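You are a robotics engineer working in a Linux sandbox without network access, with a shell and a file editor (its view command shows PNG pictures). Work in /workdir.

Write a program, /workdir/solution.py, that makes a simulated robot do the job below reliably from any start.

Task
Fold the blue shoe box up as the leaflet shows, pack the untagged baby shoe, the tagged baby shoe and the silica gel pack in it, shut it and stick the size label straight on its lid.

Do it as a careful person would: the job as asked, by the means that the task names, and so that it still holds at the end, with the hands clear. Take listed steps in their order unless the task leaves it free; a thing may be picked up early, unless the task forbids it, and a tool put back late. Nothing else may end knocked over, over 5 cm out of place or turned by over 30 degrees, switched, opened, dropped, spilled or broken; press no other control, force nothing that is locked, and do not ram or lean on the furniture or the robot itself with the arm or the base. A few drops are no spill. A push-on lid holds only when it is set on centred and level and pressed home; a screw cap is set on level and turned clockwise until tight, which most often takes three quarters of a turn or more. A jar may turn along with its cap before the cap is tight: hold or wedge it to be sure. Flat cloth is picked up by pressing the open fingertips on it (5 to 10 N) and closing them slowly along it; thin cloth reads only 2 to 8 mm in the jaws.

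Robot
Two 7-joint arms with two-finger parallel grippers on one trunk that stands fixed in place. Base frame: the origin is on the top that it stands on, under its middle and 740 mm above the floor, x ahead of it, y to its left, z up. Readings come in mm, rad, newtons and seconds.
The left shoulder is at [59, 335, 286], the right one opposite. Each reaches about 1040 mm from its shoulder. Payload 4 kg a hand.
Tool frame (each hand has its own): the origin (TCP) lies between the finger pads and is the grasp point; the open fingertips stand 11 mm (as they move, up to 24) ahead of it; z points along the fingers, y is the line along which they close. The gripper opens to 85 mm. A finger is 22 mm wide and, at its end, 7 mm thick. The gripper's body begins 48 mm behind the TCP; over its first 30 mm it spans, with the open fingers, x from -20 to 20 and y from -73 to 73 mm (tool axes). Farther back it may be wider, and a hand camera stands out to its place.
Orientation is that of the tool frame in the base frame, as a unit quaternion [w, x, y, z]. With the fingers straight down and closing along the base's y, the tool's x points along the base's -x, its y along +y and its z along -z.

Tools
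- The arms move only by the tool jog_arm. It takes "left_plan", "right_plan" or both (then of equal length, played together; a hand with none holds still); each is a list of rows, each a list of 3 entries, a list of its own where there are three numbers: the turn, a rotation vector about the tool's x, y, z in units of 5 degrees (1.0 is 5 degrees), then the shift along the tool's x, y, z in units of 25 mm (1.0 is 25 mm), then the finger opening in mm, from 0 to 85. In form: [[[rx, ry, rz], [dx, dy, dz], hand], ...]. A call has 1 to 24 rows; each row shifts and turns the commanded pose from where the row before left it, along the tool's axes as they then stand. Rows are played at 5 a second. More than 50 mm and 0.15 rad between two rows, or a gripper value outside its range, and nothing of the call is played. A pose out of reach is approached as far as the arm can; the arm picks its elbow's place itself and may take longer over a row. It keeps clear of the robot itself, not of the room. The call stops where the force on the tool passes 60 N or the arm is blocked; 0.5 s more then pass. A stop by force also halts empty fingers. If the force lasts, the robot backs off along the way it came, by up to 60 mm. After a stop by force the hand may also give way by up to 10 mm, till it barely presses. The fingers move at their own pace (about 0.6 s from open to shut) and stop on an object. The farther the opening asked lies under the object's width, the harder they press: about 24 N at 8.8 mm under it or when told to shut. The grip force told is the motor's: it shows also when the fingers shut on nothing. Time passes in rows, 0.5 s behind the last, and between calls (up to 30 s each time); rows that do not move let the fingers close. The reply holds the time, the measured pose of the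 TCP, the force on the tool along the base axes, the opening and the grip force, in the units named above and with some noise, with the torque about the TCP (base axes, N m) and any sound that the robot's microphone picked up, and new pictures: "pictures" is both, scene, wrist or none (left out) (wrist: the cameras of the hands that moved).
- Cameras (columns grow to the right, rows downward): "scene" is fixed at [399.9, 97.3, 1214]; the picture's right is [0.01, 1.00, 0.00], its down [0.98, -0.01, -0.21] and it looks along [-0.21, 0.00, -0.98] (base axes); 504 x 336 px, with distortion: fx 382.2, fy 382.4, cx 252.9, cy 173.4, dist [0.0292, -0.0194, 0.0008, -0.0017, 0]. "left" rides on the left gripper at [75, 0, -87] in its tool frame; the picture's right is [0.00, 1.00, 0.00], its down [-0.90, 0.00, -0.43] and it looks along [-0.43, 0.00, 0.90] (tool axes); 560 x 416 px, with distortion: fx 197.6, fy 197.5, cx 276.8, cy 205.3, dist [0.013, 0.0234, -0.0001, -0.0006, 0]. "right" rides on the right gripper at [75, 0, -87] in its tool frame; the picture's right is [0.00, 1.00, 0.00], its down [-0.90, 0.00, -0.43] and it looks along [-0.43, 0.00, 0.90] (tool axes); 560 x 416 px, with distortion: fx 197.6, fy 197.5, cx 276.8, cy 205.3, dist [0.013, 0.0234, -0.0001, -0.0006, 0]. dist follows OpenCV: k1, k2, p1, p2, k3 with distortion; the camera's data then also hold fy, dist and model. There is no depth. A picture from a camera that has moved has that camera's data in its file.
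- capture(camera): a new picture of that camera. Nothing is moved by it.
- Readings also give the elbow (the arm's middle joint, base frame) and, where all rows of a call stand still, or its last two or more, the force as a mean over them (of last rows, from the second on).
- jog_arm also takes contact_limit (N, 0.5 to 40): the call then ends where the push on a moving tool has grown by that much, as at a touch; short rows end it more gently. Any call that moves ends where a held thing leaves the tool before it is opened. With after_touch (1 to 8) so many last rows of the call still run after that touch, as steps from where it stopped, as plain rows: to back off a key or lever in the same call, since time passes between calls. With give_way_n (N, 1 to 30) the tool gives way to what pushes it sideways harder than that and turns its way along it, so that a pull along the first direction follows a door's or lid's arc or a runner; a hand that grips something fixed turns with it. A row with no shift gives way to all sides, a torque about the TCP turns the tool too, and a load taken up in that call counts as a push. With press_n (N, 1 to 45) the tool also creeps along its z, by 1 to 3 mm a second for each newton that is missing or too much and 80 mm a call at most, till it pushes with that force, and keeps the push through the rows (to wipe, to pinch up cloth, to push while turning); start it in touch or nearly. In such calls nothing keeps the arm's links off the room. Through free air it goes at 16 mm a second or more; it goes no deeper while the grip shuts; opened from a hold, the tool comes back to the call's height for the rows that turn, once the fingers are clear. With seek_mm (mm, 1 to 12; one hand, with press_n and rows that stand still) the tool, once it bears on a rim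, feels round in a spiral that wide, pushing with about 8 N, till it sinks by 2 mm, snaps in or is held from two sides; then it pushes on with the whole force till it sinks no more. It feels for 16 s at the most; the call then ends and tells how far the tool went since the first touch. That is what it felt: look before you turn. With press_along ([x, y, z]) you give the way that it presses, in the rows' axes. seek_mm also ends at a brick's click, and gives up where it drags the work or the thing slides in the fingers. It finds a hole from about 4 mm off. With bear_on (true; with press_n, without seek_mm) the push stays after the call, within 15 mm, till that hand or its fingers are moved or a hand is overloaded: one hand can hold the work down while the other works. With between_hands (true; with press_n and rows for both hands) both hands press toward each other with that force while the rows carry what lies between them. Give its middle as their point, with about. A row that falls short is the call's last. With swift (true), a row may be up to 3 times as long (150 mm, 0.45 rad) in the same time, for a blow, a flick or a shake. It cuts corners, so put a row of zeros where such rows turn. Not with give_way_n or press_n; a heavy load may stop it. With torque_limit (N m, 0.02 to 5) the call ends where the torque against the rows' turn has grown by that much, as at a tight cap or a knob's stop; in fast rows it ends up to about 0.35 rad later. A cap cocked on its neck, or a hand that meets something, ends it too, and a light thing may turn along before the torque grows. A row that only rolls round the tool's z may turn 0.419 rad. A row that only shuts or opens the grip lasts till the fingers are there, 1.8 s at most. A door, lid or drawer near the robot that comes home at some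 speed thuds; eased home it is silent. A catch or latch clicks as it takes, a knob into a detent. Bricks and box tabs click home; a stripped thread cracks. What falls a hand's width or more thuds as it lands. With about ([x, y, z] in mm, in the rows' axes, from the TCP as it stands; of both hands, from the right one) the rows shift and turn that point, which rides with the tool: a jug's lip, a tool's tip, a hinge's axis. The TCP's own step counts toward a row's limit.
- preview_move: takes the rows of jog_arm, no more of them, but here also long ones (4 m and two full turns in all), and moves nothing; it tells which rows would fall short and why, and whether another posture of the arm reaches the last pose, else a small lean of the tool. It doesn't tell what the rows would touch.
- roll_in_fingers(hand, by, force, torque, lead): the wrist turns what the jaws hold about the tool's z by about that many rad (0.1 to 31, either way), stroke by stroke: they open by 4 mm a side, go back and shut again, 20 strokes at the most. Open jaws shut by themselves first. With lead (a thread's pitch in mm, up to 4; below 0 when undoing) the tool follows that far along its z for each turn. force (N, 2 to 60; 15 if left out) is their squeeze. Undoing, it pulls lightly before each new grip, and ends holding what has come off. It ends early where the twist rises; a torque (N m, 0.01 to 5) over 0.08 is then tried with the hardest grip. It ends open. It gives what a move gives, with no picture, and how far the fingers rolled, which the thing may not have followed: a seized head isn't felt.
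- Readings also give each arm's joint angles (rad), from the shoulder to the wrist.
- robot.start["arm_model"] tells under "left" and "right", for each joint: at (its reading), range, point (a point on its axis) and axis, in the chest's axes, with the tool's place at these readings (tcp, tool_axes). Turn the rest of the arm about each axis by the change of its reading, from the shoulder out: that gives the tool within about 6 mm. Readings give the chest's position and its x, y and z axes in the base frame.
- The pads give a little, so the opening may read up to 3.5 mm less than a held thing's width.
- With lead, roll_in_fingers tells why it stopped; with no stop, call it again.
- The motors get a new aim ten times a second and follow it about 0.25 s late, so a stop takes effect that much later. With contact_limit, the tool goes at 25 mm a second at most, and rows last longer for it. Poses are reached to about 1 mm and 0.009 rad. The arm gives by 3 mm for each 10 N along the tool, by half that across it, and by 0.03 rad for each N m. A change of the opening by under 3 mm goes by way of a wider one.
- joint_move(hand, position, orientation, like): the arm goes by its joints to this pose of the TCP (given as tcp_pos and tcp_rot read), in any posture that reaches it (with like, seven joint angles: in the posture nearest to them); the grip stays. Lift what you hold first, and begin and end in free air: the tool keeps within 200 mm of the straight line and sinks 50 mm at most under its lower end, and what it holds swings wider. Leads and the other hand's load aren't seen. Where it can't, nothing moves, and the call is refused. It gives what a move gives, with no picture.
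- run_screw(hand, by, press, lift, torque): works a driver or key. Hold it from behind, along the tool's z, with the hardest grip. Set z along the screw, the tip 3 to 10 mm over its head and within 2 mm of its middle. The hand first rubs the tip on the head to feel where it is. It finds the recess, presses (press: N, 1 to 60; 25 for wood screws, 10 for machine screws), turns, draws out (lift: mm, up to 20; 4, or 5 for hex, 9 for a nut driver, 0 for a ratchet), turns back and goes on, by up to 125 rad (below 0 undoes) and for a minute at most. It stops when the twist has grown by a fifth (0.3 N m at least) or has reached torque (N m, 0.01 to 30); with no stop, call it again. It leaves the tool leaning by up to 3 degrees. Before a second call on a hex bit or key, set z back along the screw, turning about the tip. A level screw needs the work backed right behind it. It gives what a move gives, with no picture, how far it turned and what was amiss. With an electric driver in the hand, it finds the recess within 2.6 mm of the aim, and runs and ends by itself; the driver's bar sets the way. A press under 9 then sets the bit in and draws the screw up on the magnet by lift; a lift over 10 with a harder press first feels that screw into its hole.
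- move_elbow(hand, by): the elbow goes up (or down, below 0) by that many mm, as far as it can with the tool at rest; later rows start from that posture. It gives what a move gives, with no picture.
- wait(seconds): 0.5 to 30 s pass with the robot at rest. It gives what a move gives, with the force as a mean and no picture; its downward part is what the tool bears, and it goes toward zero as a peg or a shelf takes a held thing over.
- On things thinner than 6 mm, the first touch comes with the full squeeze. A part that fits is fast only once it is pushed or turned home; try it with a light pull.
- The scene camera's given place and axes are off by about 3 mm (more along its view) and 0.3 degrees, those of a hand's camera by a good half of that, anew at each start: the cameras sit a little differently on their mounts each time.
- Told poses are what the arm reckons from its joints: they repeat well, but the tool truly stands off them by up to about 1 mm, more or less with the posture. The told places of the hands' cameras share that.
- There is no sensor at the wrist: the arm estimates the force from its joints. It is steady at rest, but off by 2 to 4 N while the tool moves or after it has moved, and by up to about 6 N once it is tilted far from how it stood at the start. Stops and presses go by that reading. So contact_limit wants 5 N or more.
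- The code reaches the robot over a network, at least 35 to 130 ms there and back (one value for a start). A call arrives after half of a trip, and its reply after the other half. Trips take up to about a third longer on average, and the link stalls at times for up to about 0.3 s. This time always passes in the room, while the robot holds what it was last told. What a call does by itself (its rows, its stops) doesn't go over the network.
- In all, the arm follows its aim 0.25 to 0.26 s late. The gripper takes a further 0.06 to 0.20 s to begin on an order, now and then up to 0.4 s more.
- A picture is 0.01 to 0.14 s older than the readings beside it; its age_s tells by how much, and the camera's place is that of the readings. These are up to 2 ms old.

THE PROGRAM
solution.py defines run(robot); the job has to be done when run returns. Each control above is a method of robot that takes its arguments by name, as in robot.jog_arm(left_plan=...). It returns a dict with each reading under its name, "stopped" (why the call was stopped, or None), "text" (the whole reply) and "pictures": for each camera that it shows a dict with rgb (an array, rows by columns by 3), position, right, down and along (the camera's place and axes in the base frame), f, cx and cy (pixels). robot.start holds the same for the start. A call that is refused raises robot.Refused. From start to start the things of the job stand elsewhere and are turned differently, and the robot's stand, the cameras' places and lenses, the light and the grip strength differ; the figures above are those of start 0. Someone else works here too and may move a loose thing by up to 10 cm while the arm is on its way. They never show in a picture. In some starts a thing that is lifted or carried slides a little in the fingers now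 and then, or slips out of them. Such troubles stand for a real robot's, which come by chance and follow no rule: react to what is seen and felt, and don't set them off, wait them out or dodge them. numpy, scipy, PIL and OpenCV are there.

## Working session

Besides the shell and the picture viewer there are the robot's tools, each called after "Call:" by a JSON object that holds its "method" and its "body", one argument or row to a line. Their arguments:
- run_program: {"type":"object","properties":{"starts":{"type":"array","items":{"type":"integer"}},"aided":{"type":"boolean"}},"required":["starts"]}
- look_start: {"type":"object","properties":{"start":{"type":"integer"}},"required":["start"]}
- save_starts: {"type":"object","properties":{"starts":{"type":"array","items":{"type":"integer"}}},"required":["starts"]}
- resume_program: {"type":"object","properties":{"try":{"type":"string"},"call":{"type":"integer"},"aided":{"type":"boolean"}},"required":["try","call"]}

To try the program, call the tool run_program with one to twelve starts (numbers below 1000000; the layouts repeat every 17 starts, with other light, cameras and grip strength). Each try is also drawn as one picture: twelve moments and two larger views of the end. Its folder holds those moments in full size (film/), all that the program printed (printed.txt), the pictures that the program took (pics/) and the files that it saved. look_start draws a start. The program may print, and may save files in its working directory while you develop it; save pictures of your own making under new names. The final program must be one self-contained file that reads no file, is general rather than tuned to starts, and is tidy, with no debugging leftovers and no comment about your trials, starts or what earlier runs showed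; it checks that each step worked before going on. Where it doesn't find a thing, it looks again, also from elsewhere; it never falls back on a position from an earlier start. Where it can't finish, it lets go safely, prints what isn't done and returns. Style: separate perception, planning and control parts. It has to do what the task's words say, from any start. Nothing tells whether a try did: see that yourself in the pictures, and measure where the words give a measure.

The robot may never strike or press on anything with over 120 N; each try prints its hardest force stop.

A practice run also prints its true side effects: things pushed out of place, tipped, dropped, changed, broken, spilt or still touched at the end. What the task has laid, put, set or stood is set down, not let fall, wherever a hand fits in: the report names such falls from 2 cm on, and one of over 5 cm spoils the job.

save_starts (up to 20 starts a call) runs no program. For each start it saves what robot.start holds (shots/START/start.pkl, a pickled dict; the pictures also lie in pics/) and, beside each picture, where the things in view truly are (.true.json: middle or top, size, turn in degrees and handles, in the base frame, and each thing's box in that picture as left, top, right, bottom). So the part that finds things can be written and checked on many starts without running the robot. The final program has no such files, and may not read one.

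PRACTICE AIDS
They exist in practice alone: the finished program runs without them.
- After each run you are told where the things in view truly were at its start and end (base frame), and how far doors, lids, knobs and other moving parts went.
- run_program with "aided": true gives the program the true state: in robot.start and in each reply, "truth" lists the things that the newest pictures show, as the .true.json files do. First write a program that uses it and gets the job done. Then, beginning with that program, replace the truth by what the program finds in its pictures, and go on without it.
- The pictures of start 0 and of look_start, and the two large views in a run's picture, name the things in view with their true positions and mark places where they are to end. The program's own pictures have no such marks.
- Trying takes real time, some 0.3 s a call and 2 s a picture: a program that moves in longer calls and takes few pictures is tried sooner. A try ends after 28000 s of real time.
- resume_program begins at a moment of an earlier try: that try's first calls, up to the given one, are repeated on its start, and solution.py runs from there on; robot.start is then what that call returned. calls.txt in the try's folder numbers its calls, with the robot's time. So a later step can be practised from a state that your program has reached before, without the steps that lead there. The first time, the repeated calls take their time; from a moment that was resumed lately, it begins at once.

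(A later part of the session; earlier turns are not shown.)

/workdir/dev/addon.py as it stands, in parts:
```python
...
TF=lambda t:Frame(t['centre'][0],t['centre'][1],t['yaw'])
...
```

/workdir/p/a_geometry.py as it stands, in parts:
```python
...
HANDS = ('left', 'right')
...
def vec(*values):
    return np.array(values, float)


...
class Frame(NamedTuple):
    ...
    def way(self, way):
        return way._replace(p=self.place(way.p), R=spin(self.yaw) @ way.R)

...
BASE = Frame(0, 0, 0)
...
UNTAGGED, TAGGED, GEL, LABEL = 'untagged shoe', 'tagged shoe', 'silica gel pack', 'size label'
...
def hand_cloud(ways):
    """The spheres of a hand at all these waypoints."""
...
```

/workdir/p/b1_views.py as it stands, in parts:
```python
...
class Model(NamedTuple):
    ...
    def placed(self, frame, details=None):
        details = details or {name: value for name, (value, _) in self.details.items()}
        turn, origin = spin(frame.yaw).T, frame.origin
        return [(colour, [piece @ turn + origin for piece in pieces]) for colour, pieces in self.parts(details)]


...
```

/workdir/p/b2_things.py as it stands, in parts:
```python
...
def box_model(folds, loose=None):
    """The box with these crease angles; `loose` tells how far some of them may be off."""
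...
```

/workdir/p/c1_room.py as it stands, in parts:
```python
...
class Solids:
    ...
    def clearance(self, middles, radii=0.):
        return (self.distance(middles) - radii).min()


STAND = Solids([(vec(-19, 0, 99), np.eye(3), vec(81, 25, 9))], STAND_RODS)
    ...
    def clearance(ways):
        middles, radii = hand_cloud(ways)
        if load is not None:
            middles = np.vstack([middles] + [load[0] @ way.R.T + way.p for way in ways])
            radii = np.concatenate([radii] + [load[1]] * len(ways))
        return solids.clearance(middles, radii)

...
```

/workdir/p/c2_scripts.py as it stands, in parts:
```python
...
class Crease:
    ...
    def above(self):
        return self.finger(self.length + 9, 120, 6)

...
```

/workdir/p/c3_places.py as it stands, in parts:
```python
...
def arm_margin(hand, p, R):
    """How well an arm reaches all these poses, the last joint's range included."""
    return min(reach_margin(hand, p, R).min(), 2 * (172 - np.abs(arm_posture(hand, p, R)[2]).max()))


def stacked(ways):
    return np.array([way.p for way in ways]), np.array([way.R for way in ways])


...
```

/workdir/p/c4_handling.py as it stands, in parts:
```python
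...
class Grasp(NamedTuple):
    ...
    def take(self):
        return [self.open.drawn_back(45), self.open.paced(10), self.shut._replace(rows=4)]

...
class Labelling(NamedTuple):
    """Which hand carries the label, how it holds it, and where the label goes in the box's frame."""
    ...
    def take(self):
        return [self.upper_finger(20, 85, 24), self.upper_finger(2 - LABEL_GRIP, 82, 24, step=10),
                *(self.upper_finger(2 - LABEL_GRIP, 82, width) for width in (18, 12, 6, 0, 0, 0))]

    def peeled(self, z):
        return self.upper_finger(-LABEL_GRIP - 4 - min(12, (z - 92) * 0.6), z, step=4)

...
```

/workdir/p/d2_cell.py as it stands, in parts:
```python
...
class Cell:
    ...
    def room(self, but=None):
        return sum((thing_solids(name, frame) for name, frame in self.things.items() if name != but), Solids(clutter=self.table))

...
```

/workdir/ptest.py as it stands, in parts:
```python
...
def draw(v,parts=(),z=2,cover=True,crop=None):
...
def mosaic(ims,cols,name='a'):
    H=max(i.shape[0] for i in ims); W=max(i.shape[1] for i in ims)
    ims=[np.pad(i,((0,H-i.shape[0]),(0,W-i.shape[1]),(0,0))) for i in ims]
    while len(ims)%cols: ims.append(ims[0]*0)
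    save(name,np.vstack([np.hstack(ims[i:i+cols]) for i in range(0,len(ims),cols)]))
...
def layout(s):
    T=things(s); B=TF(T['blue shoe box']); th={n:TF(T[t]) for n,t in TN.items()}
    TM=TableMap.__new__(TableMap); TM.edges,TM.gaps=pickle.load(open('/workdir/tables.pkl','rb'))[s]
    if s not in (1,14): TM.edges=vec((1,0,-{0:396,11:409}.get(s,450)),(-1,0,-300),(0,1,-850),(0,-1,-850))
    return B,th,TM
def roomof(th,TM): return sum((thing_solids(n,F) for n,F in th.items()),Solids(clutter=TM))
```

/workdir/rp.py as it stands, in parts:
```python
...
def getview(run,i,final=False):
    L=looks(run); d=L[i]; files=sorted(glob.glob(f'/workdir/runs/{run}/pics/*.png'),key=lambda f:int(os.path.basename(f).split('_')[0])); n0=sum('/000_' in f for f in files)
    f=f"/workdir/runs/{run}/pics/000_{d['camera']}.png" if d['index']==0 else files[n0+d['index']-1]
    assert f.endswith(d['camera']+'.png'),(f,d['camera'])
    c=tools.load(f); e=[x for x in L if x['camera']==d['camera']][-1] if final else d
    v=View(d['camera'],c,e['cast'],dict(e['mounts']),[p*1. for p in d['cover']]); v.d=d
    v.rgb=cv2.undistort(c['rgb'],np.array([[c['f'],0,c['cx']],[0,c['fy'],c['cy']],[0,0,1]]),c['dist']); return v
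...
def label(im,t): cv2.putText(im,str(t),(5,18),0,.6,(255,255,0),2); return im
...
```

```bash
cd /workdir; sed -n '55,130p' src/z2.py; for s in 9 0; do sed -n '/== 10/,$p' runs/058_start$s/log.txt | cut -c1-330 | grep -v "LOOK" | awk 'NR<9 || !/peel_label 2/' | head -22; done
```

```text
    x.go({A:[L.flap(-1,t0,f) for f in (92,80,68,56)]+[L.flap(-1,t0,54,30,n=3),L.flap(-1,t0,54,30,80)]},pic='scene')
    both=lambda f:{A:f(-1),B:f(1)}
    x.go(both(lambda k:[wp((230*k,20,300),lean(90-90*k,22)@down(90-90*k),40),L.wing(k,t0,0,40,70)]),quiet=1)
    x.go(both(lambda k:[L.wing(k,t0,0,40,step=20),L.wing(k,t0,0,0,n=4)]),pic='scene')
    x.go(both(lambda k:[L.wing(k,t0,e) for e in list(range(7,98,7))+[97]]),pic='scene')
    x.go(both(lambda k:[L.wing(k,t,np.interp(t,[30,47],[97,92])) for t in (3,10,17,24,30,36,41,45)]),pic='both')
    x.go({B:[L.wing(1,45,92,20,n=3),L.wing(1,45,92,20,70)]},pic='scene')
    x.go({B:[wp((170,-80,290),lean(-90,30)@down(-20),85),L.vee(46,52,0,85,d=70,u=35),L.vee(46,52,0,85,d=1,u=35,step=15)]},pic='scene')
    x.go({A:[L.wing(-1,45,92,20,n=3),L.wing(-1,45,92,20,70),wp((-230,-130,220),lean(-90,40)@down(-90),85)]},pic='both')
    x.go({B:[L.vee(46,f,0,u=35) for f in (52,59,66,74,82,90,98,106,112,112)]},pic='both')
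    x.go({B:[L.vee(t,112,0,u=35) for t in (52,57,61,65,68)]},pic='both')
    x.go({B:[L.vee(70,112,0,76,28,u=35,n=2),L.vee(73,112,0,85,24,u=35,n=2)]+[L.vee(t,112,0,85,18,u=35) for t in (77,81,85,88,90,92)]},pic='both')
    x.go({B:[L.vee(90,112,0,85,18,d=60,u=35),wp((250,-100,250),down(-90),85)]},pic='both')
    x.wait(5); x.cap('scene')
def label(x,u,F0,l0=55,dp=13):
    wp=x.wp; h='left'; x.frame((327,458),124); e=Edge(x,(0,-46),-90,0,180)
    U=lambda u,d,z,l,w,**kw:wp((u,-46-d,z),lean(-90,l)@e.R0,w,-e.side,**kw)
    def rep(s): t=x.T['size label']; x.p(s,t['centre'],t['yaw'],t['tilt'],t['foot_top_z'],x.T.get('label feeder',{}).get('centre'))
    x.go({h:[U(u,30,150,l0,24),U(u,20,85,l0,24),U(u,-dp+2,82,l0,24,step=10)]},quiet=1)
    x.go({h:[U(u,-dp+2,82,l0,w) for w in (18,12,6,0,0,0)]},quiet=1)
    x.go({h:[U(u,-dp-4,92,l0,0,step=4)]}); z=92; free=0; out=[]
    while z<150 and x.st['time_s']<70:
        x.wait(1); f=-x.F(h)[2]; out.append('%.0f:%.0f/%.1f'%(x.st['time_s'],z,f))
        if f<F0-1.5:
            z+=min(6,(F0-f)/2); x.go({h:[U(u,-dp-4-min(12,(z-92)*.6),z,l0,0,step=3)]},quiet=1)
    x.p(*out)
    x.go({h:[U(u,-20,170,50,0)]},pic='wrist'); rep('free')
    x.frame((276,90),88); U0=U; U=lambda d,z,w=0,l=l0,**kw:U0(20+u,d,z,l,w,**kw)
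    x.go({h:[U(-dp,130,l=45),U(-dp,85)]},pic='both'); rep('over')
    for a in (44,36,26,14,5):
        x.go({h:[U(-92+79*cos(a),3+79*sin(a),step=4)]},pic='wrist'); rep(a)
    R=lean(150,25)@down(150+180); g='right'
    x.go({g:[wp((-20,40,100),R,0),wp((10+u/2,25,20),R),wp((10+u/2,25,0),R,step=6)]},pic='both'); rep('press')
    x.go({h:[U(-dp,14,6,n=3)]},pic='wrist'); rep('open')
    for d in (-8,-3,2,8,20):
        x.go({h:[U(d,14,6,step=2)]},pic='wrist'); rep(d)
        if np.linalg.norm(x.F(h))>6: x.wait(6); x.p(x.F(h))
    x.go({h:[U(60,60,8,step=15)],g:[wp((10,25,60),R,step=15)]},pic='both'); rep('free')
== 10 stick the label on call 194 t442
  PLAN choose_labelling Labelling(hand='left', camera=0, skew=0, tilt=45, place=Frame(x=20, y=0, yaw=0)) 0s
 195 t446 peel_label> 10 l [271.  46. 159.] r113 r [ 330. -560.  330.] r-28
  SEE#67 size label True (array([186.4, 102.7,  56.1]), array([ 0.8, -0. , -0.9])) ([186.0, 102.0, 75.0], 57.0, 0)
 197 t450 peel_label 15 l e[-5.3 -4.7  1.1] F[-11.  -7.   6.] w1.2 r113
 198 t452 peel_label 3 l e[-4.5 -3.8  3. ] F[-9. -6. 11.] w0.3 r113
 200 t454 peel_label 2 l e[-3.  -2.1  1.6] F[-7. -5.  7.] w0.9 r113
 202 t456 peel_label 2 l e[-0.8  0.3 -1.3] F[-5. -0. -0.] w1.2 r113
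 209 t466 peel_label 1 l e[-0.6  1.7 -3.8] F[-4.  3. -7.] w0.0 r114
   ! 211 ['stopped in row 1 (left hand): the held thing left the tool; the commanded pose is now the measured one']
 229 t490 peel_label 1 l e[0.  0.  0.1] F[-2.  0.  2.] w0.0 r113
   ! 230 ['right hand out of reach, approached as far as the arm can: row 20 (row 20: the arm would meet the other arm; short by 20.0 mm and 0.14 rad)']
 230 t496 stick_label> 33 r [ 419. -201.  311.] r30
  TROUBLE Trouble('a pose was out of reach') ['label', 'stick_label', 'travel', '<lambda>', '_', 'play']
  state#68 {'back': 87, 'rfe': 90, 'front': 89, 'lid': 95, 'rt': 86, 'li': 96, 'flap': 85, 'lo': 90, 'ri': 94, 'rbe': 90, 'lt': 85, 'rw': 89, 'lw': 88, 'ro': 90}
== 10 stick the label on call 206 t467
  PLAN choose_labelling Labelling(hand='left', camera=0, skew=0, tilt=45, place=Frame(x=20, y=0, yaw=0)) 0s
 207 t472 peel_label> 15 l [359. 571. 159.] r66 r [ 330. -560.  330.] r1
  SEE#71 size label True (array([261.2, 594.1,  75.9]), array([ 0.1, -0.1, -0.1])) ([261.0, 594.0, 75.0], 76.0, 0)
 209 t477 peel_label 15 l e[ 0.6 -8.5  0.9] F[ -2. -10.   3.] w0.0 r69
 210 t478 peel_label 3 l e[ 0.5 -8.4  3.2] F[ -1. -11.   9.] w0.0 r68
   ! 212 ['stopped in row 1 (left hand): the held thing left the tool; the commanded pose is now the measured one']
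 214 t482 peel_label 2 l e[ 0.3  0.5 -0.2] F[ 1. -2. -1.] w0.0 r68
 224 t495 peel_label 1 l e[ 0.1  0.  -0.3] F[ 1. -0. -0.] w0.0 r67
 226 t497 peel_label 1 l e[ 0.1  0.3 -0.2] F[-1. -0. -0.] w0.0 r67
 228 t500 peel_label 1 l e[-0.   0.3  0.2] F[ 1. -0. -2.] w0.0 r67
 230 t502 peel_label 1 l e[ 0.  -0.1 -0.2] F[ 1. -1. -2.] w0.0 r66
 232 t504 peel_label 1 l e[-0.  -0.4  0. ] F[-0. -0. -1.] w0.0 r66
 234 t507 peel_label 1 l e[-0.1 -0.  -0. ] F[1. 1. 0.] w0.0 r66
 238 t511 peel_label 1 l e[-0.1  0.1  0.1] F[-0. -1. -0.] w0.0 r65
 242 t516 peel_label 1 l e[-0.   0.2  0.4] F[-1. -1. -2.] w0.0 r65
 243 t517 peel_label 1 l e[-0.8 -0.2 -0.3] F[-0.  0. -0.] w0.0 r63
 245 t525 stick_label> 28 r [199. 161. 236.] r55
 247 t529 stick_label> 12 l [338. 135. 204.] r109
 251 t536 stick_label 25 l e[-1.   1.3 -0.5] F[-0. -0.  1.] w0.0 r107
 254 t540 stick_label 10 r e[-1.1  1.1  6.7] F[-3.  2. 11.] w0.0 r47
 256 t546 stick_label 26 l e[-1.2  1.2  0.1] F[-0. -0.  0.] w8.1 r108
```

```bash
cd /workdir; ls runs | tail -25 | tr '\n' ' '; grep -l "size label\|label" runs/0[345]*/printed.txt runs/0[345]*/log.txt 2>/dev/null | head -20
```

```text
054_start10 054_start11 054_start13 054_start14 054_start2 054_start3 054_start5 054_start6 054_start8 054_start9 055_start0 055_start1 055_start14 055_start26 055_start41 055_start61 056_start0 056_start16 056_start9 057_start0 057_start16 057_start9 058_start0 058_start16 058_start9 runs/042_start16/printed.txt
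runs/057_start16/printed.txt
runs/058_start9/printed.txt
runs/039_start16/log.txt
runs/055_start0/log.txt
runs/055_start1/log.txt
runs/055_start14/log.txt
runs/055_start26/log.txt
runs/055_start41/log.txt
runs/055_start61/log.txt
runs/056_start0/log.txt
runs/056_start16/log.txt
runs/056_start9/log.txt
runs/057_start0/log.txt
runs/057_start16/log.txt
runs/057_start9/log.txt
runs/058_start0/log.txt
runs/058_start16/log.txt
runs/058_start9/log.txt
```

```bash
cd /workdir; cat > /tmp/t.py <<'E'
from rp import *
for s in range(17):
    B,th,TM=layout(s); L=th[LABEL]; room=roomof({},TM)+STAND; o=[]
    for tilt in (55,45,35):
        b=[]
        for hand,cam in itertools.product(HANDS,(0,180)):
            p=Labelling(hand,cam,0,tilt,BASE); W=[L.way(w) for w in (p.above(),*p.take()[:2],p.peeled(150))]
            b.append((round(min(arm_margin(hand,*stacked(W)),room.clearance(*hand_cloud(W)))),hand[0],cam))
        o.append(max(b))
    print(s,vec(*L),o)
E
python3 /tmp/t.py; grep -n -A12 "free\|over" runs/042_start16/log.txt | cut -c1-250 | head -50
```

```text
0 [261. 594.  76.] [(71, 'l', 180), (100, 'l', 180), (130, 'l', 0)]
1 [184. -48. 110.] [(142, 'l', 180), (141, 'l', 180), (140, 'l', 180)]
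2 [212. 137. 127.] [(135, 'l', 180), (117, 'l', 180), (97, 'l', 180)]
3 [185. 157.  53.] [(177, 'r', 0), (175, 'r', 0), (174, 'r', 0)]
4 [256. 393.  90.] [(37, 'l', 180), (73, 'l', 180), (111, 'l', 180)]
5 [108. 531.  83.] [(123, 'l', 0), (102, 'l', 0), (80, 'l', 180)]
6 [286. 624. 101.] [(-29, 'l', 180), (16, 'l', 180), (60, 'l', 180)]
7 [341. 421. 102.] [(-27, 'l', 180), (18, 'l', 180), (65, 'l', 180)]
8 [335. 554. 126.] [(-84, 'l', 180), (-25, 'l', 180), (29, 'l', 180)]
9 [186. 102.  57.] [(154, 'r', 0), (154, 'r', 0), (153, 'r', 0)]
10 [167.  49. 102.] [(126, 'l', 180), (128, 'l', 180), (127, 'l', 180)]
11 [215. 152.  64.] [(130, 'r', 0), (141, 'r', 0), (151, 'r', 0)]
12 [301. 424.  99.] [(2, 'l', 180), (43, 'l', 180), (85, 'l', 180)]
13 [193. 122.  87.] [(68, 'l', 180), (99, 'l', 180), (132, 'l', 180)]
14 [ 206.  -90. -126.] [(-13, 'r', 180), (-12, 'r', 180), (-2, 'r', 180)]
15 [139. 118.  81.] [(120, 'r', 0), (132, 'r', 0), (131, 'r', 0)]
16 [327. 458. 124.] [(-25, 'l', 180), (20, 'l', 180), (66, 'l', 180)]
```

```bash
cd /workdir; cat > /tmp/t.py <<'E'
from rp import *
ims=[]
for run,i in (('058_start16',54),('058_start16',55),('058_start16',57),('058_start9',58),('058_start0',62),('058_start0',21)):
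    v=getview(run,i); T=TF(v.d['truth']['blue shoe box']); ims.append(label(draw(v,box_model(v.d['folds']).placed(T),1),i))
mosaic(ims,3)
E
python3 /tmp/t.py
```

```text
(no output)
```

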